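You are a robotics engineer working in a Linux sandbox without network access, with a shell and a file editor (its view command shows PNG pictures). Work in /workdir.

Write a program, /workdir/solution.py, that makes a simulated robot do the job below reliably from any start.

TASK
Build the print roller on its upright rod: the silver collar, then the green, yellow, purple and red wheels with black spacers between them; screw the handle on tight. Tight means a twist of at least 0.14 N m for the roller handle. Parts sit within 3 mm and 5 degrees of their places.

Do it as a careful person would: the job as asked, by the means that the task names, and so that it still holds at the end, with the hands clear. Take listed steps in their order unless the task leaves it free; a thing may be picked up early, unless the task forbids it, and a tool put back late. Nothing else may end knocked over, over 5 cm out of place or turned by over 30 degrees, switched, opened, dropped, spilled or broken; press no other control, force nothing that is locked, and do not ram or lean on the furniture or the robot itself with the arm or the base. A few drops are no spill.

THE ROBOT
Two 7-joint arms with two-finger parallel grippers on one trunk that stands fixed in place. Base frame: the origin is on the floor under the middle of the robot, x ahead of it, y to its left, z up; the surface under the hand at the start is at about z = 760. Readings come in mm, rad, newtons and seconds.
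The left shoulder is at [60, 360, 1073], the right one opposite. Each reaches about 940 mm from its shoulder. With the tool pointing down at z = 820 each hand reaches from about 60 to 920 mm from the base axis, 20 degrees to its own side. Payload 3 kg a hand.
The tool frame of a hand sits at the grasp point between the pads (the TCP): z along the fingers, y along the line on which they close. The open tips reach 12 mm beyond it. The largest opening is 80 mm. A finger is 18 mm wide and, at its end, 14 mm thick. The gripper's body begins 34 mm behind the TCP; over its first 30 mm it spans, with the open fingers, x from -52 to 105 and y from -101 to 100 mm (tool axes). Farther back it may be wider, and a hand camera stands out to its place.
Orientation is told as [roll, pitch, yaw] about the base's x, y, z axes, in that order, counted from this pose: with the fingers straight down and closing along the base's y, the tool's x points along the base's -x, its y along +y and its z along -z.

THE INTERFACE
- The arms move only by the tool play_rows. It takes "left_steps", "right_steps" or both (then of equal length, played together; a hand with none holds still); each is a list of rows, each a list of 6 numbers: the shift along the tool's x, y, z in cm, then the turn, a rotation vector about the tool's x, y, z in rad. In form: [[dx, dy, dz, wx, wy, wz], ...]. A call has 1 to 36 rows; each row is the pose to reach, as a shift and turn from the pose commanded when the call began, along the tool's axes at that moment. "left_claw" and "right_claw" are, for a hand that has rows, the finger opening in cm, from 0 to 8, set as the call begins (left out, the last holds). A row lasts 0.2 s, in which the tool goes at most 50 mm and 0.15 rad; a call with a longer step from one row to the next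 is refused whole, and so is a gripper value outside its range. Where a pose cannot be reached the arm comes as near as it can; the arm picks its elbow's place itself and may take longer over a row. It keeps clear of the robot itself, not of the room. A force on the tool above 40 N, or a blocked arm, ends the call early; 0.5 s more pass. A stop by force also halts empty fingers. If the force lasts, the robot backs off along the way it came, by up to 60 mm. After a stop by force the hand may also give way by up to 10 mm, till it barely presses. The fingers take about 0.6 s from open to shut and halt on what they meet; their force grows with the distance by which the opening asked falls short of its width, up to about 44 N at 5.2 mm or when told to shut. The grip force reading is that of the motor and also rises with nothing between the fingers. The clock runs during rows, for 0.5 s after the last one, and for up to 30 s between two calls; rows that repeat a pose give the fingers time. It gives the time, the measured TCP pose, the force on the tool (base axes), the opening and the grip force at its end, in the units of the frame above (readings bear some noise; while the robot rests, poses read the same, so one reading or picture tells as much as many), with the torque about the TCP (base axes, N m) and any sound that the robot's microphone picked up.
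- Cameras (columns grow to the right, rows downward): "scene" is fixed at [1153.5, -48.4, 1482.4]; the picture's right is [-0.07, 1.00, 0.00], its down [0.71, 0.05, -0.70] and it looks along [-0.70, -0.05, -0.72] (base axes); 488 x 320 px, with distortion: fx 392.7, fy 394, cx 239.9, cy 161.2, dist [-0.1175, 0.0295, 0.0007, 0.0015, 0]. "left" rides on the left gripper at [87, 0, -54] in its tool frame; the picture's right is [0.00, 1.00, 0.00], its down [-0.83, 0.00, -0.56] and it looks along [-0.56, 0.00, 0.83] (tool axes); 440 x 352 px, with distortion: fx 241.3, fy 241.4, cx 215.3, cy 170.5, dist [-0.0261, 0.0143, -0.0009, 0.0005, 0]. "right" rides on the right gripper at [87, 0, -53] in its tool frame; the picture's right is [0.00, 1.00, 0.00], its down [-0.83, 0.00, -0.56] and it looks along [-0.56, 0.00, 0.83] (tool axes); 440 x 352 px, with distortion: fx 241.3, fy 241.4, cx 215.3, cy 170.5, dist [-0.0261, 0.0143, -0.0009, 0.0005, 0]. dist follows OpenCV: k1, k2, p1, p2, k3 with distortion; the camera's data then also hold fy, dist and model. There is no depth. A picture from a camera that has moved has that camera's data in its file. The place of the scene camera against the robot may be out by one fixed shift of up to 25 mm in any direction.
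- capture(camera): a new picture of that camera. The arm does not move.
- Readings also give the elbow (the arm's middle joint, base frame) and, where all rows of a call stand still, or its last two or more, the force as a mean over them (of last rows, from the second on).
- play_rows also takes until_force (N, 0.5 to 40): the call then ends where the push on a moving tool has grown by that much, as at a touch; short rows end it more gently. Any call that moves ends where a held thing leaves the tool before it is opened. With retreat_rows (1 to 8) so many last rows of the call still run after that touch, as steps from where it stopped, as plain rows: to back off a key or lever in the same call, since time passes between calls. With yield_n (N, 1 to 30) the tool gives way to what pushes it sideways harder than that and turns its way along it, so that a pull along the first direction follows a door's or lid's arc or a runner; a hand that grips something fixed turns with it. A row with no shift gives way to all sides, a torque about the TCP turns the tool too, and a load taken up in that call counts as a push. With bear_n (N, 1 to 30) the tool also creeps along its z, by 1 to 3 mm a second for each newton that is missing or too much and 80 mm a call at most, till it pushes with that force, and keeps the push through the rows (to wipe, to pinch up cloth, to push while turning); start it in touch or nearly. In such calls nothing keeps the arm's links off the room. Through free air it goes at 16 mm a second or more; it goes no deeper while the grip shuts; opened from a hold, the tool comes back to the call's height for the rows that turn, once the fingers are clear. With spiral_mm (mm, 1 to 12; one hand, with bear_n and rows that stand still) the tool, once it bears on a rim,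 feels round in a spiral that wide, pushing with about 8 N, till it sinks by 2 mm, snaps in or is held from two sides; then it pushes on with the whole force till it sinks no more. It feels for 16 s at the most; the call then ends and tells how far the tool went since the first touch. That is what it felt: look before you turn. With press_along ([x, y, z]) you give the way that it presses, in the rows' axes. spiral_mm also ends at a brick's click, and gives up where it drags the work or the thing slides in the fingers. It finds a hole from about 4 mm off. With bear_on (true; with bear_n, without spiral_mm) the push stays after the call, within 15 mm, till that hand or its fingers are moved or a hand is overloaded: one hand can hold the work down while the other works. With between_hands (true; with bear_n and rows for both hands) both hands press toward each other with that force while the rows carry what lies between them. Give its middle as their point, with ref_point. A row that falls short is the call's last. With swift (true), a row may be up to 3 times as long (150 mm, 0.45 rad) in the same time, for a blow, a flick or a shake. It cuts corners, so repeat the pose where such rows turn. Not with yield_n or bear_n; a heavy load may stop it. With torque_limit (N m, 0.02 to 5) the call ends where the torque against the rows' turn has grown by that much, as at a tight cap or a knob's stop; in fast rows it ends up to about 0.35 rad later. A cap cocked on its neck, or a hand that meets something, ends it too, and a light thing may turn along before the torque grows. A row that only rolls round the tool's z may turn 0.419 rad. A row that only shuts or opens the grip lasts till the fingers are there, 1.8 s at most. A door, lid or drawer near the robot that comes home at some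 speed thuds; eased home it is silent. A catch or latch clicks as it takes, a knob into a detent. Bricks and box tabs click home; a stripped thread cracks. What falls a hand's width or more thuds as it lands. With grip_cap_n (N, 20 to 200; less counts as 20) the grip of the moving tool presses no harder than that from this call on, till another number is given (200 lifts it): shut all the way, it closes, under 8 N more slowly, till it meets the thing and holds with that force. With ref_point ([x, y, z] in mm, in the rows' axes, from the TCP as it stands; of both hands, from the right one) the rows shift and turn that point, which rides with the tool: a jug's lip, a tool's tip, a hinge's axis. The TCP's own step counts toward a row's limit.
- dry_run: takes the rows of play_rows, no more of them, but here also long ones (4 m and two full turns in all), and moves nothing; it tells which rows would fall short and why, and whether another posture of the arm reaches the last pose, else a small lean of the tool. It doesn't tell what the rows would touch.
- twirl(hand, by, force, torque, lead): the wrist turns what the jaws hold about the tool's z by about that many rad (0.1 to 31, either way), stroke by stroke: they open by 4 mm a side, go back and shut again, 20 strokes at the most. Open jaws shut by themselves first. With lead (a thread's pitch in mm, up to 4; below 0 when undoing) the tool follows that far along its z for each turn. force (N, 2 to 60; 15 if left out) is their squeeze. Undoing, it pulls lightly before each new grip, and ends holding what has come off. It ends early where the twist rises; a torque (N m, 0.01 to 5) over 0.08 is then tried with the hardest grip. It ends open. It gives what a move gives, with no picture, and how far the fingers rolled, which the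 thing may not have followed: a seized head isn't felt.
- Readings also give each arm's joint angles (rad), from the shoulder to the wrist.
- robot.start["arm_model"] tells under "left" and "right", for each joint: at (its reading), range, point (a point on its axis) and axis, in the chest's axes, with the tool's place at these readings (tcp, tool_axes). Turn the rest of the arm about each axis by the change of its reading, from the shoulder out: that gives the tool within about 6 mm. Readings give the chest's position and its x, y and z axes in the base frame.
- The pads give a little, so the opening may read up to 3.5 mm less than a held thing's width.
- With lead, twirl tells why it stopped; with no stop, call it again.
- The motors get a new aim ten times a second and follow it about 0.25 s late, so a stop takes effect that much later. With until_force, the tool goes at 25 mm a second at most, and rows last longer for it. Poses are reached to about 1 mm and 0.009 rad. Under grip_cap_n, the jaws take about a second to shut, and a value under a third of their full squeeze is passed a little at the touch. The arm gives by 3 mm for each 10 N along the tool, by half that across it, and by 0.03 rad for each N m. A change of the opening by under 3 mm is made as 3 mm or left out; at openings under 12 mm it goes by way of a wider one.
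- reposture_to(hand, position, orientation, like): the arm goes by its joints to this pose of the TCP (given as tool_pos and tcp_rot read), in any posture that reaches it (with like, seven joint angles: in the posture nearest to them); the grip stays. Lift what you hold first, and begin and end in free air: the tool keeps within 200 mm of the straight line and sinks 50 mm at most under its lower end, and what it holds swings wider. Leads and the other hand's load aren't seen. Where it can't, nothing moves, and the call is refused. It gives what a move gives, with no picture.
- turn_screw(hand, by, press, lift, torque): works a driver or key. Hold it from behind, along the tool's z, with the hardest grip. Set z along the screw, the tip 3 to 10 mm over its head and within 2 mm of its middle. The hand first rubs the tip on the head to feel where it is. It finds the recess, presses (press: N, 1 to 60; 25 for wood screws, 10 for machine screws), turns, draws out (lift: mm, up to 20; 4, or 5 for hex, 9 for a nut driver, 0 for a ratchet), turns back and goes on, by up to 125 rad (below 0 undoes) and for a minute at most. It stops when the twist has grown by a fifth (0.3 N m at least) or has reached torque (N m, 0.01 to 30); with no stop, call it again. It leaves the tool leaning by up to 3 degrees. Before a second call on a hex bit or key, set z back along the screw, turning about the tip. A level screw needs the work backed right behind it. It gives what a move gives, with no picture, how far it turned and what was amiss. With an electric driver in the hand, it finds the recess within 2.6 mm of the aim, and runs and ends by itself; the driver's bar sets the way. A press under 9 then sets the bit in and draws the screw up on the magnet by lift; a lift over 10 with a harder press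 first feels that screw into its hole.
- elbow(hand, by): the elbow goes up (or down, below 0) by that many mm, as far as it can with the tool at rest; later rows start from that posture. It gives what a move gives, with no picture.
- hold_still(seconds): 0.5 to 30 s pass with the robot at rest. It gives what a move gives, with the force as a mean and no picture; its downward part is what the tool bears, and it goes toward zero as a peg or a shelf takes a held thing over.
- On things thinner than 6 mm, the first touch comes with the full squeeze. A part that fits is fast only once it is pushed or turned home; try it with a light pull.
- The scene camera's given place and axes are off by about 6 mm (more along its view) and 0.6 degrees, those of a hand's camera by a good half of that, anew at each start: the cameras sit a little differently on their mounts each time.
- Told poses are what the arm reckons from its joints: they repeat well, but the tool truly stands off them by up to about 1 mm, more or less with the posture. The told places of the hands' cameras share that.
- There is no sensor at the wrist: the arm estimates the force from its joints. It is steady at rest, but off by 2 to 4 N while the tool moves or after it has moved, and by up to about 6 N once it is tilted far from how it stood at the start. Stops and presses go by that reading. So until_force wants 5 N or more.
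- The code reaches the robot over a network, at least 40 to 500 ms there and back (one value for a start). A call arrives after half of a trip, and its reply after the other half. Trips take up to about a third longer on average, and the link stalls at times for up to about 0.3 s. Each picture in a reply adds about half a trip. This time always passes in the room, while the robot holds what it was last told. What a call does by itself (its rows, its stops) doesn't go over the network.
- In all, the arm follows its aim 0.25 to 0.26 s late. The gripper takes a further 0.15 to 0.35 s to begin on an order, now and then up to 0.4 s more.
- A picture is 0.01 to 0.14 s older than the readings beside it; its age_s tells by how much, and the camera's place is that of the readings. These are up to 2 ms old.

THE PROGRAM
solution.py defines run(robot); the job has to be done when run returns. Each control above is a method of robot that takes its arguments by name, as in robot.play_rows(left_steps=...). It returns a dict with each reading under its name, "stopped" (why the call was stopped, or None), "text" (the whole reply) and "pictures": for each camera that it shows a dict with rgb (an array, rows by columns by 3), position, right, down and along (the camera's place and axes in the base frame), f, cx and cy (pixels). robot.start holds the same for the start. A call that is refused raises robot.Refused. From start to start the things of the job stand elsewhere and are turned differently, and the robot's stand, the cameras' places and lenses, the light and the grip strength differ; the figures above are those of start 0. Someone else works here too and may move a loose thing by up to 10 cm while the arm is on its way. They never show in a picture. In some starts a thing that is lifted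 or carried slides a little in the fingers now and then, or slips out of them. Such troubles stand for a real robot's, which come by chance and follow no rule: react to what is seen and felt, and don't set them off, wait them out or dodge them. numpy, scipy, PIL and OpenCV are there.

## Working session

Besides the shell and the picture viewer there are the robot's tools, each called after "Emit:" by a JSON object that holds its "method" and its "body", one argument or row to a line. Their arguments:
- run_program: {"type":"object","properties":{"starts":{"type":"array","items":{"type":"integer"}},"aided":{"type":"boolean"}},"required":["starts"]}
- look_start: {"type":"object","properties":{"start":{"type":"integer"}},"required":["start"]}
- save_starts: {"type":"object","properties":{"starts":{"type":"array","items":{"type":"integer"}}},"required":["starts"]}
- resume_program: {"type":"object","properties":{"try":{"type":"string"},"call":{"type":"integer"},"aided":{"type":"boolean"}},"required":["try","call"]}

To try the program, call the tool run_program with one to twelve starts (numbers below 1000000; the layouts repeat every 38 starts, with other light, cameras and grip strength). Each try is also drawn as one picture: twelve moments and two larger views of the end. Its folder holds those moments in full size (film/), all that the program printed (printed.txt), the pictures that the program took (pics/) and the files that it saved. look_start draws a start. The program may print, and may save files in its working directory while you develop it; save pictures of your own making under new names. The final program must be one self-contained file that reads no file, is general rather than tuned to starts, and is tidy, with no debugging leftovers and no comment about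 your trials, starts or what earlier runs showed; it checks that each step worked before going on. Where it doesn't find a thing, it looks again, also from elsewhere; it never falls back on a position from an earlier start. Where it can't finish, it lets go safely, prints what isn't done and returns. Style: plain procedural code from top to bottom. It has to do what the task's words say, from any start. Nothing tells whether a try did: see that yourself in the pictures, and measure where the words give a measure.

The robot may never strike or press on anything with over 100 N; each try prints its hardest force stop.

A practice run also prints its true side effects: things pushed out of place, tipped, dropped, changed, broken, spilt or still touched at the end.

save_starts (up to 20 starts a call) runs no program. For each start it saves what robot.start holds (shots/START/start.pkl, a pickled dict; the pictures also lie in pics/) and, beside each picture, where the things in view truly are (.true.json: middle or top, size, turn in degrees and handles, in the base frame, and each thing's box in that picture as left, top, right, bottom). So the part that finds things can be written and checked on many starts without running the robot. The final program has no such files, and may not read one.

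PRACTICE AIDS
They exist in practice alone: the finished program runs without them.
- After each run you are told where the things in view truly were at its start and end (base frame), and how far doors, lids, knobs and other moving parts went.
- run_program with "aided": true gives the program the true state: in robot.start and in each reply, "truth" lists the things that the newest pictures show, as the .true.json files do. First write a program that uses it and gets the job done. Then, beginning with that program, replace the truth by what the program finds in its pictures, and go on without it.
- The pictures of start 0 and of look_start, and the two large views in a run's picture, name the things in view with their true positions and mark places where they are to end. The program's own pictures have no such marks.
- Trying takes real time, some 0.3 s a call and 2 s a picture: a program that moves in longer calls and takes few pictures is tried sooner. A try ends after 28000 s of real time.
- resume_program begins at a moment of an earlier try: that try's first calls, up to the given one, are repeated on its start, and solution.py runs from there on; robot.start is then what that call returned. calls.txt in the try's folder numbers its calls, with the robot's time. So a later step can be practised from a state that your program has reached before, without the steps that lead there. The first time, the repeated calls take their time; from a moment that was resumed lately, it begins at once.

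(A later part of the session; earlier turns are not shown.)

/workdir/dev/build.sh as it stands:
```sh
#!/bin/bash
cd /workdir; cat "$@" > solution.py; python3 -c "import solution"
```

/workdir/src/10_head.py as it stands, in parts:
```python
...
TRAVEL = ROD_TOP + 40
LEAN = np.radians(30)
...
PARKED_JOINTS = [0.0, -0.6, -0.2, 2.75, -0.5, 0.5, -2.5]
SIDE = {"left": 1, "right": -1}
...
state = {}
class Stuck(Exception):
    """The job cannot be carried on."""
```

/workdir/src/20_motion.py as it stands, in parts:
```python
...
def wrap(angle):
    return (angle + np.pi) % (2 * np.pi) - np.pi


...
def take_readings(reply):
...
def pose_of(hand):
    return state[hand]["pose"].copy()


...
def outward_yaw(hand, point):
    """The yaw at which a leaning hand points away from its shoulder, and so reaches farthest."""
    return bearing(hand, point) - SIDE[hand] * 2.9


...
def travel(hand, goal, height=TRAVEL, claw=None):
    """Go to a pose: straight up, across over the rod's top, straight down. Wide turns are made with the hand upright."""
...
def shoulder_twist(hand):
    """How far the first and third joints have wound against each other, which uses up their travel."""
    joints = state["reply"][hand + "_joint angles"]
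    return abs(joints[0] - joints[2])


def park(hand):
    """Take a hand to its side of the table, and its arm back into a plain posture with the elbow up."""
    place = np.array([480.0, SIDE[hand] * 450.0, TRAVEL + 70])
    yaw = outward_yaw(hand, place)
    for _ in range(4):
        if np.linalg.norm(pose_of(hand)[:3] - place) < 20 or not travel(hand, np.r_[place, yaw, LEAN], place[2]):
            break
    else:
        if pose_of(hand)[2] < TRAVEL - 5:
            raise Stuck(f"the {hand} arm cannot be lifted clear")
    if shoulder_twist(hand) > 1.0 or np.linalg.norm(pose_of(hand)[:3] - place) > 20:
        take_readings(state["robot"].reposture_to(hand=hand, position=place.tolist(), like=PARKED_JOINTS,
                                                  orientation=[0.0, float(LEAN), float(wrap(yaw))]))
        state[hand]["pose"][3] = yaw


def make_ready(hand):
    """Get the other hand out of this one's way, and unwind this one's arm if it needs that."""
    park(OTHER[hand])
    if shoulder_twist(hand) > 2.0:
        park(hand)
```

```bash
cd /workdir; sed -n 290,319p src/35_find.py; sed -n 1,25p src/40_plan.py; cat dev/shim.py; cat dev/data.py
```

```text
def standing_things(view, off_board):
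    """Where on the table a picture shows something other than the mat or a plain sheet of paper."""
    seen, mat, white = (from_above(view, mask, state["area"], TABLE)
                        for mask in (view["open"], view["masks"]["mat"], view["masks"]["paper"]))
    covered = np.uint8(off_board & (seen > 0.99) & (mat < 0.5))
    solid = cv2.morphologyEx(covered * (white < 0.5), cv2.MORPH_OPEN, disc(6))
    sheet = cv2.morphologyEx(covered * (1 - cv2.dilate(solid, disc(24))), cv2.MORPH_OPEN, np.ones((15, 15)))
    things = cv2.morphologyEx(covered * (1 - cv2.dilate(sheet, disc(3))), cv2.MORPH_OPEN, np.ones((2, 2)))
    return np.dstack([seen > 0.99, cv2.dilate(things, disc(3))]).astype(np.float32)


def note_table(views):
    """Note where the table is around the board, and how high the other things on it may stand."""
    points = state["area"] = grid(state["board"][0] + [50, 0], (240, 540))
    table = table_top(bare_mat(views, points, TABLE)[0])
    state["on_table"] = cv2.dilate(table, disc(10))
    off_board = (cv2.erode(table, disc(10)) > 0) & (beyond_board(points)[0].max(2) > 15)
    shown = [(view["eye"], standing_things(without_roller(view), off_board)) for view in views]
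    state["clutter"] = np.zeros((*table.shape, len(CLUTTER_TOPS)), np.float32)
    for height in np.arange(TABLE + 5, CLUTTER_TOPS[-1], 5):
        seen, filled = sum(on_area(image, eye[:2] + (points - eye[:2]) * (eye[2] - TABLE) / (eye[2] - height))
                           for eye, image in shown).transpose(2, 0, 1)
        state["clutter"][off_board & (seen > 0.5) & (filled > seen - 0.5), np.sum(CLUTTER_TOPS <= height)] = 1


def well_on_table(point):
    """Whether there is table all round a point."""
    return on_area(state["on_table"], point[:2] + 60 * np.array([[heading(angle)[:2] for angle in YAWS]])).all()


# ---------------------------------------------------------------- planning grips

def box_points(x, y, z, spacing=7.0):
    lines = np.meshgrid(*[np.linspace(a, b, int((b - a) / spacing) + 2) for a, b in (x, y, z)], indexing="ij")
    on_face = np.any([np.isin(line, span) for line, span in zip(lines, (x, y, z))], axis=0)
    return np.stack([line[on_face] for line in lines], axis=1)


def finger_points(low, high):
    """The room that both fingers sweep between two openings, in the tool's frame."""
    one = np.vstack([box_points((-9, 9), (low / 2, high / 2 + 14), (-5, 12), 5),
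                     box_points((-10, 10), (low / 2 + 6, high / 2 + 21), (-16, -12), 5),
                     box_points((-11, 11), (low / 2 + 8, high / 2 + 27), (-34, -24), 5)])
    return np.vstack([one, one * [1, -1, 1]])


BODY = np.vstack([box_points((-21, 21), (-102, 102), (-70, -34), 10),
                  box_points((-31, 31), (-102, 102), (-125, -75), 12),
                  box_points((-52, -28), (-16, 16), (-78, -41)),
                  box_points((73, 106), (-15, 15), (-83, -48)),
                  box_points((25, 75), (-5, 5), (-92, -70))])
# Balls (x, y, z, radius) that fill the arm: behind the hand in the tool's frame, and about the wrist
# with x along the forearm and y toward the side on which its housing stands out.


# ---- development only
import pickle as _pk, time as _tm, sys as _sys, traceback as _tb
_F=None
def _p(*a):
    global _F
    _F=_F or open('dbg.txt','w'); print(*a,file=_F,flush=True)
def _where():
    f=_sys._getframe(2); n=[]
    while f:
        c=f.f_code.co_name
        if c[0] not in '_<' and c not in('play','move','look','run','f','w','travel') and f.f_globals is globals(): n.append(c)
        f=f.f_back
    return '<'.join(n[:3])
_r=lambda v,k=1:np.round(np.asarray(v,float),k).tolist()
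class _Log:
    def __init__(s,robot):
        s.r=robot; s.Refused=robot.Refused; s.start=robot.start; s.log=[]; s.truth=robot.start.get('truth') or []; s.last=robot.start; s.n=0
    def _read(s,r): return {k:v for k,v in r.items() if k not in('pictures','truth','arm_model','text')}
    def __getattr__(s,name):
        def f(**kw):
            s.n+=1; tag=_where()
            r=getattr(s.r,name)(**kw)
            if name=='capture':
                s.truth=r.get('truth') or []
                c=kw['camera']; s.log.append(dict(tag=tag,n=s.n,cam=c,pic=dict(r['pictures'][c]),truth=r.get('truth'),read=s._read(s.last),
                    state=_pk.dumps({k:v for k,v in state.items() if k not in('robot','area','on_table','reply','clutter')})))
                _p(' #%d pic%d'%(s.n,len(s.log)-1),c,tag)
            elif name!='dry_run':
                s.last=r
                h=kw.get('hand') or ('left' if 'left_steps' in kw else 'right')
                extra=[l[:150] for l in r['text'].split('\n') if l.split(':')[0] not in r or l.startswith(('fingers','strokes','sound'))]
                extra=[l for l in extra if not l.startswith('stopped')]
                _p('  #%d t%.0f'%(s.n,r['clock']),h[0],tag,r[h+'_tool_pos'],_r(r[h+'_tcp_rot'],2),'F',r[h+'_ft_force'],'Tz',r[h+'_wrist_torque'][2],r[OTHER[h]+'_wrist_torque'][2],'gap',r[h+'_finger_gap'],('STOP '+r['stopped'][:130]) if r['stopped'] else '',extra or '')
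            return r
        return f
def _true(kind,p):
    T=[t for t in state['robot'].truth if t['name']=={'collar':'collar','spacer':'spacer ring','handle':'roller handle','rod':'roller rod'}.get(kind,'print wheel')]
    if not T: return 'no truth'
    t=min(T,key=lambda t:np.linalg.norm(np.array(t['centre'])-p)); return 'err %s tilt %s'%(_r(p-t['centre']),t['tilt'])
def _wrap(name,after):
    g=globals()[name]
    def w(*a,**k):
        r=g(*a,**k); after(r,*a,**k); return r
    globals()[name]=w
_wrap('move',lambda r,h,*g,**k:r=='fell short' and _p('SHORT',h,_r(g[-1],2),_r(pose_of(h),2)))
_wrap('calibrate',lambda r,h,p:_p('CAL',h,_r(r,2),_r(state[h].get('mount',0))))
_wrap('measure_rod',lambda r,*a:_p('ROD',r,_r(state['rod']),_true('rod',state['rod']-[0,0,102])))
_wrap('note_parts',lambda r,v:_p('PARTS',' '.join('%s%.2f(%.0f,%.0f)'%(p['kind'][0],p['score'],*p['centre'][:2]) for p in state['parts'])))
_wrap('choose_plan',lambda g,*a:_p('GRIP' if 'moved' not in g else 'DRAG to %s'%_r(g['moved']['centre']),g['part']['kind'],g['hand'],_r(g['pose'],2),'clear %.1f score %.2f'%(g['clear'],g['part']['score']),_r(g['part']['axis'],2),_true(g['part']['kind'],g['part']['centre'])))
_wrap('measure_held',lambda r,h,held,v:_p('HELD',held['kind'],r,_r(held['offset']),'pitch %.0f'%np.degrees(upright_pitch(held['axis'])),'tilt %.0f'%np.degrees(np.arccos((state[h]['axes']@held['axis'])[2])),_true(held['kind'],pose_of(h)[:3]+state[h]['axes']@held['offset'])))
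_wrap('tops_the_stack',lambda r,h,k:_p('TOP',k,r is not None and (_r(r),_true(k,r))))
_wrap('plan_rest',lambda r,*a:_p('REST',_r(r,2)))
_wrap('handle_middle',lambda r,h:_p('HANDLE',_r(r),_true('handle',r),[(t['name'],t['yaw'],t['foot_top_z']) for t in state['robot'].truth if t['name'] in('roller handle','roller rod')]))
_wrap('stroke_handle',lambda r,*a:_p('STROKE',_r(r,2),_r(a[-1],2)))
_wrap('twist_between',lambda r,*a:_p('TWIST',_r(r,2)))
_wrap('turn_till_tight',lambda r,*a:_p('TURNED',r))
def _trace(name):
    g=globals()[name]
    def w(*a,**k):
        try: return g(*a,**k)
        except Exception:
            _p('EXC',_tb.format_exc()[-900:]); raise
    globals()[name]=w
for _n in ('survey','clear_the_way','add','screw_handle','let_go'): _trace(_n)
_run=run
def run(robot):
    robot=_Log(robot); t0=_tm.time()
    try: _run(robot)
    finally:
        _pk.dump(robot.log,open('log.pkl','wb')); print('real %.0f s, cpu %.0f s, %d pictures'%(_tm.time()-t0,_tm.process_time(),len(robot.log)))
import pickle,glob,re,numpy as np,sys
sys.path.insert(0,'/workdir'); sys.path.insert(0,'/workdir/dev')
from show import sheet
def logs(*pre):
    out={}
    for p in pre:
        for d in sorted(glob.glob(f'/workdir/runs/{p}_start*'),key=lambda d:int(d.split('start')[-1])):
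            try: out[int(d.split('start')[-1])]=pickle.load(open(d+'/log.pkl','rb'))
            except FileNotFoundError: pass
    return out
def parts_of(truth):
    out=[]; W=sorted([t for t in truth if t['name']=='print wheel'],key=lambda t:t['centre'][1])
    for t in truth:
        k={'collar':'collar','spacer ring':'spacer','roller handle':'handle','print wheel':'wheel'}.get(t['name'])
        if k: out.append((k,np.array(t['centre']),t['tilt']))
    return out
def rod_of(L):
    return next(np.array(t['centre']) for l in L for t in l['truth'] or [] if t['name']=='roller rod')
def layout(L):
    P=[]
    for l in L:
        if l['tag'] in('high','low'):
            for p in parts_of(l['truth']):
                if all(q[0]!=p[0] or np.linalg.norm(q[1]-p[1])>12 for q in P): P.append(p)
    W=sorted([p for p in P if p[0]=='wheel'],key=lambda p:p[1][1])
    return [p for p in P if p[0]!='wheel']+[(k,*p[1:]) for k,p in zip(['green','purple','red','yellow'],W)]
def load_code(*files):
    import types
    m=types.ModuleType('S'); exec(compile(''.join(open('/workdir/'+f).read() for f in files),'S','exec'),m.__dict__); return m
def setup(S,l):
    S.take_readings(l['read'])
def calib(S,L):
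    S.state.clear(); out=[]
    for l in L:
        if l['tag']=='high': setup(S,l); out.append(S.calibrate(l['cam'],l['pic']))
    return out
SRC=['src/10_head.py','src/20_motion.py','src/30_vision.py','src/35_find.py','src/40_plan.py','src/50_main.py']
class Fake:
    def capture(s,camera): return {'pictures':{camera:s.pic}}
def see(S,l):
    setup(S,l); f=Fake(); f.pic=l['pic']; S.state['robot']=f; return S.look(l['cam'])
def draw(S,v,parts,k=2):
    import cv2
    im=cv2.resize((v['rgb']*255*(0.6+0.4*v['open'][...,None])).astype(np.uint8),None,fx=k,fy=k,interpolation=cv2.INTER_CUBIC)
    for p in parts:
        P,t,w=S.outline(p.get('shape') or S.SHAPE[p['kind']],p['centre'][None],p['axis'][None],v['eye'])
        for u in (S.project(v,P[w])+0.5)*k: cv2.circle(im,(int(u[0]),int(u[1])),0 if k<3 else 1,(255,0,255),-1)
        u=S.project(v,p['centre'])*k; cv2.putText(im,'%s %.2f'%(p['kind'][:2],p['score']),(int(u[0])+10,int(u[1])),0,0.45,(255,255,255),1)
    return im
def start(S,L):
    S.state.clear(); S.state.update(built=[],parts=[],failed=[])
    V=[see(S,l) for l in L if l['tag']=='high']
    S.state['board']=S.find_board(V); S.state['rod']=S.find_rod(V); S.note_table(V); return V
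def crop(S,v,f,half=48,out=190):
    import cv2
    u=S.project(v,f['centre']); r=half*241/np.linalg.norm(v['eye']-f['centre']); k=out/2/r
    M=np.float32([[k,0,out/2-k*u[0]],[0,k,out/2-k*u[1]]])
    im=(np.clip(cv2.warpAffine(v['rgb']*(0.6+0.4*v['open'][...,None]),M,(out,out),flags=cv2.INTER_CUBIC),0,1)*255).astype(np.uint8)
    P,t,w=S.outline(f.get('shape') or S.SHAPE[f['kind']],f['centre'][None],f['axis'][None],v['eye'])
    for q in (S.project(v,P[w])-u)*k+out/2: cv2.circle(im,(int(round(q[0])),int(round(q[1]))),0,(255,0,255),-1); 
    return im
def replay_survey(S,L):
    it=iter(L); st=pickle.loads(L[0]['state']); S.state.clear(); S.state.update(arms=st['arms'],chest=st['chest'],built=[],parts=[],failed=[])
    old=S.look_from; S.look_from=lambda *a:see(S,next(it))
    try: S.survey()
    finally: S.look_from=old
def d(g): return 'NONE' if not g else '%s%.0f/y%.0f/c%.0f%s'%(g['hand'][0],np.degrees(g['pose'][4]),np.degrees(g['pose'][3]),g['clear'],' drag %s'%(g['moved']['centre']-g['part']['centre'])[:2].round() if 'moved' in g else '')
def why(S,room,h,pose,f):
    axes=S.tool_axes(*pose[3:]); B=S.arm_balls(h,pose); out=[]
    for n,P,sk in(('f',f,12),('b',S.BODY,1.5)):
        for (be,ab,g,su),L in zip(S.distances(room,pose[:3]+P@axes.T),room[1]):
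            v=np.maximum(be,ab*(sk if g else 1))
            if su: out.append((round(float(v.min())),n,int(L[0]),P[v.argmin()].astype(int).tolist()))
    for (be,ab,g,su),L in zip(S.distances(room,B),room[1]):
        v=np.hypot(be,np.maximum(ab,0))-B[:,3]-3; out.append((round(float(v.min())),'a',int(L[0]),int(v.argmin())))
    return min(out,key=lambda o:o[0])
def restore(S,L,i):
    """state as at picture i (clutter maps from the survey)"""
    if S.state.get('_L') is not L:
        replay_survey(S,L); keep={k:S.state[k] for k in('area','on_table','clutter')}
    else: keep={k:S.state[k] for k in('area','on_table','clutter')}
    S.state.clear(); S.state.update(pickle.loads(L[i]['state'])); S.state.update(keep,_L=L)
    return see(S,L[i])
```

```bash
cd /workdir; python3 - <<'E'
p='src/20_motion.py'; s=open(p).read()
old=s[s.index('def park(hand):'):s.index('def make_ready')]
new='''def park(hand):
    """Take a hand to its side of the table, and its arm back into a plain posture with the elbow up."""
    robot, place = state["robot"], np.array([480.0, SIDE[hand] * 450.0, TRAVEL + 70])
    yaw = outward_yaw(hand, place)
    for _ in range(4):
        if np.linalg.norm(pose_of(hand)[:3] - place) < 20 or not travel(hand, np.r_[place, yaw, LEAN], place[2]):
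            break
    else:
        if pose_of(hand)[2] < TRAVEL - 5:
            raise Stuck(f"the {hand} arm cannot be lifted clear")
    arrived = np.linalg.norm(pose_of(hand)[:3] - place) < 20
    if shoulder_twist(hand) > 1.0 or not arrived:
        try:
            take_readings(robot.reposture_to(hand=hand, position=place.tolist(), like=PARKED_JOINTS,
                                             orientation=[0.0, float(LEAN), float(wrap(yaw))]))
            state[hand]["pose"][3] = yaw
        except robot.Refused:
            if not arrived:
                raise Stuck(f"the {hand} arm cannot be taken aside") from None


'''
s=s.replace(old,new); open(p,'w').write(s)
E
dev/build.sh src/*.py dev/shim.py; cp -r src dev/src_023
```

```text
(no output)
```

Emit:
{"method": "run_program", "body": {
  "starts": [22,24,9,16,4,5,8,11,15,19,20,21],
  "aided": true
}}

```text
start 22: the program ran to its end; ended at 733 s after 292 calls; force stops 0; side effects: none; picture: runs/023_start22/film.png
truly, at the start (base frame, mm): collar middle [535.0, -195.0, 774.0], turned -90.0 degrees; print wheel middle [645.0, -200.0, 779.0], turned -90.0 degrees; spacer ring middle [535.0, 45.0, 774.0], turned -74.0 degrees; print wheel middle [640.0, 200.0, 779.0], turned -90.0 degrees; spacer ring middle [467.0, 82.0, 774.0], turned -127.0 degrees; print wheel middle [645.0, -110.0, 779.0], turned -90.0 degrees; spacer ring middle [696.0, -51.0, 773.0], turned -63.0 degrees; print wheel middle [635.0, 110.0, 779.0], turned -90.0 degrees; roller handle middle [499.0, -52.0, 784.0], turned -41.0 degrees; roller rod middle [645.0, 0.0, 870.0], turned -90.0 degrees; wide flat paintbrush middle [763.0, -120.0, 794.0], turned 65.0 degrees; roller work board middle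 [575.0, 0.0, 782.0], turned -90.0 degrees; spare mixing cup middle [810.0, -305.0, 775.0], turned -50.0 degrees
truly, at the end (base frame, mm): print wheel middle [643.0, 0.0, 859.0], turned -100.0 degrees; print wheel middle [643.0, 0.0, 889.0], turned -149.0 degrees; print wheel middle [643.0, 0.0, 919.0], turned -97.0 degrees; print wheel middle [643.0, 0.0, 949.0], turned -86.0 degrees; roller handle middle [644.0, 0.0, 995.0], turned -127.0 degrees; sponge middle [780.0, -560.0, 776.0]
Done: the roller is built and its handle is tightened to about 0.35 N m.
real 2655 s, cpu 78 s, 54 pictures

start 24: the program ran to its end; ended at 648 s after 288 calls; force stops 0; side effects: none; picture: runs/023_start24/film.png
truly, at the start (base frame, mm): collar middle [585.0, -95.0, 774.0], turned -90.0 degrees; print wheel middle [695.0, -100.0, 779.0], turned -90.0 degrees; spacer ring middle [563.0, -1.0, 774.0], turned -112.0 degrees; print wheel middle [704.0, 312.0, 779.0], turned -54.0 degrees; spacer ring middle [626.0, 27.0, 774.0], turned -15.0 degrees; print wheel middle [709.0, 3.0, 779.0], turned -55.0 degrees; spacer ring middle [597.0, 179.0, 774.0], turned -36.0 degrees; print wheel middle [685.0, 210.0, 779.0], turned -90.0 degrees; roller handle middle [577.0, 84.0, 784.0], turned -67.0 degrees; roller rod middle [695.0, 100.0, 870.0], turned -90.0 degrees; roller work board middle [625.0, 100.0, 782.0], turned -90.0 degrees; wide flat paintbrush middle [813.0, -20.0, 794.0], turned 65.0 degrees; spare mixing cup middle [860.0, -205.0, 775.0], turned -50.0 degrees
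truly, at the end (base frame, mm): print wheel middle [695.0, 99.0, 859.0], turned -95.0 degrees; print wheel middle [695.0, 99.0, 889.0], turned -105.0 degrees; print wheel middle [695.0, 99.0, 919.0], turned -83.0 degrees; print wheel middle [695.0, 99.0, 949.0], turned -100.0 degrees; roller handle middle [695.0, 99.0, 995.0], turned -130.0 degrees
Done: the roller is built and its handle is tightened to about 0.40 N m.
real 2267 s, cpu 66 s, 52 pictures

start 9: the program ran to its end; ended at 777 s after 324 calls; force stops 0; side effects: none; picture: runs/023_start9/film.png
truly, at the start (base frame, mm): collar middle [573.0, -148.0, 774.0], turned -169.0 degrees; print wheel middle [645.0, -150.0, 779.0], turned -90.0 degrees; spacer ring middle [535.0, 149.0, 774.0], turned 22.0 degrees; print wheel middle [640.0, 250.0, 779.0], turned -90.0 degrees; spacer ring middle [645.0, -228.0, 774.0], turned 31.0 degrees; print wheel middle [645.0, -60.0, 779.0], turned -90.0 degrees; spacer ring middle [699.0, 48.0, 771.0], turned 150.0 degrees; print wheel middle [616.0, 139.0, 779.0], turned 34.0 degrees; roller handle middle [518.0, -199.0, 784.0], turned 77.0 degrees; roller rod middle [645.0, 50.0, 870.0], turned -90.0 degrees; roller work board middle [575.0, 50.0, 782.0], turned -90.0 degrees; bottle cap middle [770.0, 250.0, 766.0], turned -90.0 degrees
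truly, at the end (base frame, mm): print wheel middle [646.0, 50.0, 859.0], turned 65.0 degrees; print wheel middle [646.0, 50.0, 889.0], turned 168.0 degrees; print wheel middle [646.0, 50.0, 919.0], turned -96.0 degrees; print wheel middle [646.0, 50.0, 949.0], turned 40.0 degrees; roller handle middle [646.0, 50.0, 995.0], turned -163.0 degrees; sponge middle [780.0, -510.0, 776.0]; blank drawing sheet middle [795.0, 435.0, 760.0], its own corners [[714.0, 535.0, 760.0], [729.0, 325.0, 760.0], [876.0, 335.0, 760.0], [861.0, 545.0, 760.0]], 100% lying open
Done: the roller is built and its handle is tightened to about 0.38 N m.
real 2497 s, cpu 111 s, 56 pictures

start 16: the program ran to its end; ended at 650 s after 271 calls; force stops 0; side effects: none; picture: runs/023_start16/film.png
truly, at the start (base frame, mm): collar middle [534.0, -125.0, 774.0], turned 82.0 degrees; print wheel middle [645.0, -150.0, 779.0], turned -90.0 degrees; spacer ring middle [482.0, 71.0, 774.0], turned 28.0 degrees; print wheel middle [623.0, 321.0, 779.0], turned -41.0 degrees; spacer ring middle [461.0, -87.0, 774.0], turned 160.0 degrees; print wheel middle [643.0, -50.0, 779.0], turned -54.0 degrees; spacer ring middle [569.0, 100.0, 774.0], turned -175.0 degrees; print wheel middle [645.0, 117.0, 779.0], turned -177.0 degrees; roller handle middle [515.0, -204.0, 782.0], turned 74.0 degrees; roller rod middle [645.0, 50.0, 870.0], turned -90.0 degrees; spare mixing cup middle [810.0, -255.0, 775.0], turned -50.0 degrees; wide flat paintbrush middle [763.0, -70.0, 794.0], turned 65.0 degrees; roller work board middle [575.0, 50.0, 782.0], turned -90.0 degrees; bottle cap middle [770.0, 250.0, 766.0], turned -90.0 degrees; round paintbrush middle [822.0, -350.0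, 771.0], turned 0.0 degrees; fine liner brush middle [821.0, -390.0, 770.0], turned 0.0 degrees
truly, at the end (base frame, mm): print wheel middle [646.0, 50.0, 859.0], turned -116.0 degrees; print wheel middle [646.0, 50.0, 889.0], turned -102.0 degrees; print wheel middle [646.0, 50.0, 919.0], turned -99.0 degrees; print wheel middle [646.0, 50.0, 949.0], turned 80.0 degrees; roller handle middle [646.0, 50.0, 995.0], turned 75.0 degrees; sponge middle [780.0, -510.0, 776.0]
Done: the roller is built and its handle is tightened to about 0.31 N m.
real 2315 s, cpu 58 s, 49 pictures

start 4: the program ran to its end; ended at 599 s after 269 calls; force stops 0; side effects: none; picture: runs/023_start4/film.png
truly, at the start (base frame, mm): collar middle [535.0, -195.0, 774.0], turned -90.0 degrees; print wheel middle [645.0, -200.0, 779.0], turned -90.0 degrees; spacer ring middle [556.0, -85.0, 774.0], turned -110.0 degrees; print wheel middle [629.0, 273.0, 779.0], turned -26.0 degrees; spacer ring middle [499.0, -261.0, 774.0], turned -167.0 degrees; print wheel middle [645.0, -110.0, 779.0], turned -90.0 degrees; spacer ring middle [518.0, 127.0, 774.0], turned -115.0 degrees; print wheel middle [641.0, 115.0, 779.0], turned -166.0 degrees; roller handle middle [551.0, -25.0, 784.0], turned 116.0 degrees; roller rod middle [645.0, 0.0, 870.0], turned -90.0 degrees; roller work board middle [575.0, 0.0, 782.0], turned -90.0 degrees; bottle cap middle [770.0, 200.0, 766.0], turned -90.0 degrees
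truly, at the end (base frame, mm): print wheel middle [645.0, 0.0, 859.0], turned -23.0 degrees; print wheel middle [645.0, 0.0, 889.0], turned -51.0 degrees; print wheel middle [645.0, 0.0, 919.0], turned -97.0 degrees; print wheel middle [644.0, 0.0, 949.0], turned -161.0 degrees; roller handle middle [645.0, 0.0, 995.0], turned 113.0 degrees; sponge middle [780.0, -560.0, 776.0]
Done: the roller is built and its handle is tightened to about 0.42 N m.
real 2164 s, cpu 67 s, 49 pictures

start 5: the program ran to its end; ended at 652 s after 282 calls; force stops 0; side effects: none; picture: runs/023_start5/film.png
truly, at the start (base frame, mm): collar middle [685.0, -195.0, 774.0], turned -90.0 degrees; print wheel middle [801.0, -208.0, 779.0], turned -84.0 degrees; spacer ring middle [611.0, -171.0, 774.0], turned -76.0 degrees; print wheel middle [785.0, 224.0, 779.0], turned 39.0 degrees; spacer ring middle [730.0, -269.0, 774.0], turned -35.0 degrees; print wheel middle [812.0, -124.0, 779.0], turned 2.0 degrees; spacer ring middle [677.0, -87.0, 774.0], turned -63.0 degrees; print wheel middle [785.0, 110.0, 779.0], turned -90.0 degrees; roller handle middle [664.0, 57.0, 784.0], turned -150.0 degrees; roller rod middle [795.0, 0.0, 870.0], turned -90.0 degrees; roller work board middle [725.0, 0.0, 782.0], turned -90.0 degrees
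truly, at the end (base frame, mm): print wheel middle [795.0, 0.0, 859.0], turned -14.0 degrees; print wheel middle [795.0, 0.0, 889.0], turned 28.0 degrees; print wheel middle [794.0, 0.0, 919.0], turned -8.0 degrees; print wheel middle [794.0, 0.0, 949.0], turned -78.0 degrees; roller handle middle [795.0, 0.0, 995.0], turned 96.0 degrees
Done: the roller is built and its handle is tightened to about 0.37 N m.
real 2839 s, cpu 49 s, 48 pictures

start 8: the program ran to its end; ended at 573 s after 275 calls; force stops 0; side effects: none; picture: runs/023_start8/film.png
truly, at the start (base frame, mm): collar middle [635.0, -245.0, 774.0], turned -90.0 degrees; print wheel middle [745.0, -250.0, 779.0], turned -90.0 degrees; spacer ring middle [591.0, 32.0, 774.0], turned -115.0 degrees; print wheel middle [733.0, 182.0, 779.0], turned -4.0 degrees; spacer ring middle [577.0, -307.0, 774.0], turned 91.0 degrees; print wheel middle [745.0, -160.0, 779.0], turned -90.0 degrees; spacer ring middle [569.0, -90.0, 774.0], turned 67.0 degrees; print wheel middle [735.0, 60.0, 779.0], turned -90.0 degrees; roller handle middle [570.0, -232.0, 783.0], turned -93.0 degrees; roller work board middle [675.0, -50.0, 782.0], turned -90.0 degrees; roller rod middle [745.0, -50.0, 870.0], turned -90.0 degrees
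truly, at the end (base frame, mm): print wheel middle [744.0, -50.0, 859.0], turned -35.0 degrees; print wheel middle [744.0, -49.0, 889.0], turned -8.0 degrees; print wheel middle [745.0, -49.0, 919.0], turned -108.0 degrees; print wheel middle [745.0, -50.0, 949.0], turned -88.0 degrees; roller handle middle [745.0, -49.0, 995.0], turned -115.0 degrees
Done: the roller is built and its handle is tightened to about 0.35 N m.
real 2078 s, cpu 54 s, 48 pictures

start 11: the program ran to its end; ended at 592 s after 278 calls; force stops 0; side effects: none; picture: runs/023_start11/film.png
truly, at the start (base frame, mm): collar middle [685.0, -145.0, 774.0], turned -90.0 degrees; print wheel middle [795.0, -150.0, 779.0], turned -90.0 degrees; spacer ring middle [657.0, 180.0, 774.0], turned -90.0 degrees; print wheel middle [790.0, 250.0, 779.0], turned -90.0 degrees; spacer ring middle [685.0, 123.0, 774.0], turned 155.0 degrees; print wheel middle [795.0, -60.0, 779.0], turned -90.0 degrees; spacer ring middle [829.0, 328.0, 774.0], turned 125.0 degrees; print wheel middle [783.0, 137.0, 779.0], turned 71.0 degrees; roller handle middle [609.0, -209.0, 782.0], turned -75.0 degrees; roller rod middle [795.0, 50.0, 870.0], turned -90.0 degrees
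truly, at the end (base frame, mm): print wheel middle [795.0, 50.0, 859.0], turned -106.0 degrees; print wheel middle [795.0, 49.0, 889.0], turned -118.0 degrees; print wheel middle [795.0, 49.0, 919.0], turned -108.0 degrees; print wheel middle [795.0, 49.0, 949.0], turned 76.0 degrees; roller handle middle [795.0, 49.0, 995.0], turned -103.0 degrees
Done: the roller is built and its handle is tightened to about 0.41 N m.
real 2477 s, cpu 47 s, 47 pictures

start 15: the program ran to its end; ended at 631 s after 280 calls; force stops 0; side effects: none; picture: runs/023_start15/film.png
truly, at the start (base frame, mm): collar middle [585.0, -145.0, 774.0], turned -90.0 degrees; print wheel middle [705.0, -166.0, 779.0], turned 127.0 degrees; spacer ring middle [630.0, 35.0, 774.0], turned 101.0 degrees; print wheel middle [692.0, 287.0, 779.0], turned 39.0 degrees; spacer ring middle [517.0, -105.0, 774.0], turned -176.0 degrees; print wheel middle [695.0, -60.0, 779.0], turned -90.0 degrees; spacer ring middle [625.0, 195.0, 774.0], turned 88.0 degrees; print wheel middle [685.0, 160.0, 779.0], turned -90.0 degrees; roller handle middle [519.0, -45.0, 784.0], turned 75.0 degrees; roller rod middle [695.0, 50.0, 870.0], turned -90.0 degrees; bottle cap middle [820.0, 250.0, 766.0], turned -90.0 degrees; roller work board middle [625.0, 50.0, 782.0], turned -90.0 degrees; blank drawing sheet middle [845.0, 435.0, 760.0], its own corners [[764.0, 535.0, 760.0], [779.0, 325.0, 760.0], [926.0, 335.0, 760.0], [911.0, 545.0, 760.0]], 100% lying open; paint jar lid middle [890.0, 265.0, 765.0], turned -70.0 degrees
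truly, at the end (base frame, mm): print wheel middle [696.0, 49.0, 859.0], turned 126.0 degrees; print wheel middle [696.0, 48.0, 889.0], turned -2.0 degrees; print wheel middle [697.0, 49.0, 919.0], turned -117.0 degrees; print wheel middle [696.0, 49.0, 949.0], turned -100.0 degrees; roller handle middle [696.0, 49.0, 995.0], turned 98.0 degrees
Done: the roller is built and its handle is tightened to about 0.36 N m.
real 2303 s, cpu 78 s, 49 pictures

start 19: the program ran to its end; ended at 668 s after 296 calls; force stops 1, the hardest at 40 N; side effects: none; picture: runs/023_start19/film.png
truly, at the start (base frame, mm): collar middle [607.0, -243.0, 774.0], turned 24.0 degrees; print wheel middle [693.0, -228.0, 779.0], turned -45.0 degrees; spacer ring middle [511.0, 117.0, 774.0], turned -111.0 degrees; print wheel middle [709.0, 239.0, 777.0], turned -104.0 degrees; spacer ring middle [524.0, -18.0, 774.0], turned 165.0 degrees; print wheel middle [702.0, -141.0, 779.0], turned -160.0 degrees; spacer ring middle [752.0, 43.0, 770.0], turned -69.0 degrees; print wheel middle [685.0, 60.0, 779.0], turned -90.0 degrees; roller handle middle [510.0, -228.0, 782.0], turned 67.0 degrees; roller rod middle [695.0, -50.0, 870.0], turned -90.0 degrees; wide flat paintbrush middle [813.0, -170.0, 794.0], turned 65.0 degrees; roller work board middle [625.0, -50.0, 782.0], turned -90.0 degrees; spare mixing cup middle [860.0, -355.0, 775.0], turned -50.0 degrees; bottle cap middle [820.0, 150.0, 766.0], turned -90.0 degrees; mixing cup middle [832.0, -136.0, 775.0], turned -90.0 degrees; round paintbrush middle [872.0, -450.0, 771.0], turned 0.0 degrees
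truly, at the end (base frame, mm): print wheel middle [695.0, -50.0, 859.0], turned 16.0 degrees; print wheel middle [695.0, -50.0, 889.0], turned 153.0 degrees; print wheel middle [695.0, -49.0, 919.0], turned -172.0 degrees; print wheel middle [695.0, -50.0, 949.0], turned -86.0 degrees; roller handle middle [695.0, -50.0, 995.0], turned 139.0 degrees
Done: the roller is built and its handle is tightened to about 0.26 N m.
real 2259 s, cpu 75 s, 51 pictures

start 20: the program ran to its end; ended at 602 s after 262 calls; force stops 0; side effects: none; picture: runs/023_start20/film.png
truly, at the start (base frame, mm): collar middle [602.0, -237.0, 774.0], turned 20.0 degrees; print wheel middle [695.0, -250.0, 779.0], turned -90.0 degrees; spacer ring middle [557.0, -170.0, 774.0], turned -86.0 degrees; print wheel middle [693.0, 214.0, 779.0], turned 30.0 degrees; spacer ring middle [546.0, 18.0, 774.0], turned 123.0 degrees; print wheel middle [695.0, -160.0, 779.0], turned -90.0 degrees; spacer ring middle [577.0, -76.0, 774.0], turned 94.0 degrees; print wheel middle [698.0, 115.0, 779.0], turned -19.0 degrees; roller handle middle [732.0, -316.0, 782.0], turned -109.0 degrees; roller work board middle [625.0, -50.0, 782.0], turned -90.0 degrees; roller rod middle [695.0, -50.0, 870.0], turned -90.0 degrees
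truly, at the end (base frame, mm): print wheel middle [695.0, -49.0, 859.0], turned -28.0 degrees; print wheel middle [695.0, -49.0, 889.0], turned 5.0 degrees; print wheel middle [695.0, -49.0, 919.0], turned -106.0 degrees; print wheel middle [695.0, -49.0, 949.0], turned -35.0 degrees; roller handle middle [695.0, -49.0, 995.0], turned -120.0 degrees
Done: the roller is built and its handle is tightened to about 0.38 N m.
real 2202 s, cpu 53 s, 47 pictures

start 21: the program ran to its end; ended at 646 s after 289 calls; force stops 0; side effects: none; picture: runs/023_start21/film.png
truly, at the start (base frame, mm): collar middle [585.0, -245.0, 774.0], turned -90.0 degrees; print wheel middle [681.0, -261.0, 779.0], turned -104.0 degrees; spacer ring middle [617.0, 204.0, 774.0], turned -59.0 degrees; print wheel middle [682.0, 106.0, 779.0], turned -119.0 degrees; spacer ring middle [519.0, 19.0, 774.0], turned 10.0 degrees; print wheel middle [695.0, -160.0, 779.0], turned -90.0 degrees; spacer ring middle [613.0, -30.0, 774.0], turned -65.0 degrees; print wheel middle [696.0, 16.0, 779.0], turned 98.0 degrees; roller handle middle [520.0, -113.0, 783.0], turned 95.0 degrees; bottle cap middle [820.0, 150.0, 766.0], turned -90.0 degrees; roller rod middle [695.0, -50.0, 870.0], turned -90.0 degrees; paint jar lid middle [890.0, 165.0, 765.0], turned -70.0 degrees; blank drawing sheet middle [845.0, 335.0, 760.0], its own corners [[764.0, 434.0, 760.0], [779.0, 225.0, 760.0], [926.0, 235.0, 760.0], [912.0, 445.0, 760.0]], 100% lying open; roller work board middle [625.0, -50.0, 782.0], turned -90.0 degrees; paint jar lid middle [965.0, 135.0, 794.0], turned -80.0 degrees; white paint jar middle [965.0, 135.0, 779.0], turned -80.0 degrees
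truly, at the end (base frame, mm): print wheel middle [695.0, -50.0, 859.0], turned -102.0 degrees; print wheel middle [695.0, -50.0, 889.0], turned -132.0 degrees; print wheel middle [696.0, -50.0, 919.0], turned -86.0 degrees; print wheel middle [695.0, -50.0, 949.0], turned -24.0 degrees; roller handle middle [695.0, -50.0, 995.0], turned -118.0 degrees
truly, parts that move: spare paint drawer slides from 0 (shut) to 320 (open) mm: 0 at the start, 0 to 0 on the way, 0 at the end
Done: the roller is built and its handle is tightened to about 0.35 N m.
real 2258 s, cpu 70 s, 52 pictures
```

```bash
cd /workdir; for d in runs/023_start*; do echo "== $d"; grep -E "SHORT|EXC|DRAG|TOP .* False|HELD .* False|ROD False|reposture" $d/dbg.txt | cut -c1-150 | head -12; grep -E "STROKE" $d/dbg.txt | awk '{printf "%s%s ",$2,$3}'; echo; done; grep -n "STOP" runs/023_start19/dbg.txt | grep -v "grown\|touch" | cut -c1-260
```

```text
== runs/023_start11
[2.0,0.0] [2.0,0.0] [2.0,0.0] [2.0,0.0] [2.0,0.0] [2.0,0.0] [2.0,0.0] [2.0,0.0] [2.0,0.0] [1.99,0.0] [2.0,0.0] [2.0,0.0] [1.33,0.42] 
== runs/023_start15
[4.6,0.0] [4.6,0.0] [4.6,0.0] [4.6,0.0] [4.6,0.0] [1.19,0.0] [1.39,0.36] 
== runs/023_start16
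[4.6,0.0] [4.6,0.0] [4.6,0.0] [4.6,0.0] [4.6,0.0] [1.2,0.0] [1.54,0.31] 
== runs/023_start19
DRAG to [764.7, 90.5, 765.0] spacer left [763.9, 36.47, 787.83, -2.72, 0.21] clear 3.1 score 0.80 [0.37, 0.03, 0.93] err [0.6, -1.0, -0.4] tilt 25
DRAG to [768.1, 68.3, 765.0] spacer left [765.58, 36.28, 789.55, 1.19, 0.52] clear 4.2 score 0.81 [0.41, 0.02, 0.91] err [1.1, -0.6, 0.1] tilt 25
DRAG to [763.8, 91.8, 765.0] spacer left [763.1, 37.31, 787.95, -2.72, 0.21] clear 3.7 score 0.74 [0.35, 0.01, 0.93] err [-0.3, 0.3, -0.3] tilt 25
DRAG to [767.6, 85.5, 765.0] spacer left [766.38, 58.08, 783.61, -2.86, 0.21] clear 4.8 score 0.76 [0.0, 0.0, 1.0] err [1.3, -0.7, 0.0] tilt 0
[4.6,0.0] [4.6,0.0] [4.6,0.0] [4.61,0.0] [4.6,0.0] [1.18,0.0] [0.99,0.26] 
== runs/023_start20
[4.6,0.0] [4.61,0.0] [4.6,0.0] [4.6,0.0] [4.6,0.0] [1.19,0.0] [1.11,0.38] 
== runs/023_start21
[4.6,0.0] [4.59,0.0] [4.6,0.0] [4.6,0.0] [4.61,0.0] [1.2,0.0] [1.27,0.35] 
== runs/023_start22
[4.6,0.0] [4.6,0.0] [4.6,0.0] [4.6,0.0] [4.6,0.0] [1.19,0.0] [1.06,0.36] 
== runs/023_start24
[4.61,0.0] [4.6,0.0] [4.61,0.0] [4.61,0.0] [4.6,0.0] [1.17,0.0] [1.36,0.4] 
== runs/023_start4
DRAG to [502.5, -83.5, 783.4] handle right [555.25, -24.41, 813.2, 3.56, 0.7] clear 14.0 score 0.61 [-0.46, 0.89, -0.05] err [1.0, -1.1, -0.6] tilt 94
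DRAG to [503.0, -84.2, 783.1] handle right [555.74, -25.02, 813.06, 3.42, 0.7] clear 14.4 score 0.62 [-0.46, 0.89, -0.06] err [1.5, -1.8, -0.9] tilt 9
[4.6,0.0] [4.6,0.0] [4.6,0.0] [4.6,0.0] [4.6,0.0] [1.19,0.0] [1.24,0.42] 
== runs/023_start5
[2.0,0.0] [2.0,0.0] [2.0,0.0] [2.01,0.0] [2.01,0.0] [2.0,0.0] [2.0,0.0] [2.0,0.0] [2.01,0.0] [2.0,0.0] [2.0,0.0] [2.0,0.0] [1.13,0.37] 
== runs/023_start8
[4.6,0.0] [4.6,0.0] [4.6,0.0] [4.6,0.0] [4.6,0.0] [1.19,0.0] [1.27,0.35] 
== runs/023_start9
DRAG to [739.4, 115.9, 765.0] spacer left [713.11, 43.0, 789.96, 1.19, 0.7] clear 3.5 score 0.73 [0.45, 0.03, 0.89] err [0.4, -1.4, -0.5] tilt 31
DRAG to [739.0, 117.7, 765.0] spacer left [711.27, 40.84, 790.64, 1.05, 0.52] clear 3.0 score 0.68 [0.55, -0.01, 0.83] err [0.0, 0.5, 0.6] tilt 31
DRAG to [739.0, 117.7, 765.0] spacer left [711.27, 40.84, 790.64, 1.05, 0.52] clear 3.0 score 0.68 [0.55, -0.01, 0.83] err [0.0, 0.5, 0.6] tilt 31
DRAG to [673.7, -303.0, 765.0] spacer right [650.0, -229.72, 792.61, 3.0, 0.21] clear 3.3 score 0.68 [0.0, 0.0, 1.0] err [-1.2, -0.8, -0.0] tilt 0
DRAG to [675.7, -302.6, 765.0] spacer right [651.97, -229.32, 792.62, 3.0, 0.21] clear 3.3 score 0.70 [0.0, 0.0, 1.0] err [0.7, -0.4, 0.0] tilt 0
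[4.6,0.0] [4.6,0.0] [4.6,0.0] [4.6,0.0] [4.6,0.0] [1.17,0.0] [1.19,0.38] 
194:  #138 t296 l slide<drag<take [765.2, 37.5, 788.1] [0.0, 0.52, 1.19] F [0.6, -0.6, -0.6] Tz -0.03 0.08 gap 0.0 STOP stopped in row 5 (left hand): the force on the tool changed by as much as was asked; the commanded pose now lies on the row's line 
197:  #141 t300 l slide<drag<take [777.5, 57.5, 784.9] [0.0, 0.52, 1.19] F [-1.3, -0.6, 1.1] Tz -0.02 0.19 gap 2.6 STOP stopped in row 3 (left hand): the force on the tool passed its limit at 40 N (the readings are from after the stop); the commanded 
208:  #149 t323 l slide<drag<take [766.9, 57.9, 783.8] [0.0, 0.21, -2.86] F [0.0, 0.0, -0.1] Tz -0.05 0.08 gap 0.0 STOP stopped in row 5 (left hand): the force on the tool changed by as much as was asked; the commanded pose now lies on the row's line 
283:  #205 t416 r slide<set_down<add [615.6, -203.6, 814.2] [-0.01, 1.27, -2.03] F [1.1, -4.3, 1.7] Tz 0.58 -0.12 gap 25.1 STOP stopped in row 5 (right hand): the force on the tool changed by as much as was asked; the commanded pose now lies on the row's lin 
307:  #223 t452 r slide<put_on_rod<add [695.8, -50.1, 1023.1] [0.0, 0.52, -2.93] F [-0.4, -3.7, -0.1] Tz 0.14 -0.05 gap 26.1 STOP stopped in row 4 (right hand): the force on the tool changed by as much as was asked; the commanded pose now lies on the row's lin
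374:  #282 t628 r stroke_handle<turn_till_tight<screw_handle [694.8, -50.6, 1016.1] [-0.0, -0.0, 2.85] F [1.3, -2.9, -1.9] Tz -0.23 -0.05 gap 25.7 STOP stopped in row 13 (right hand): the torque grew by the amount asked; the commanded pose is now the measured 
```

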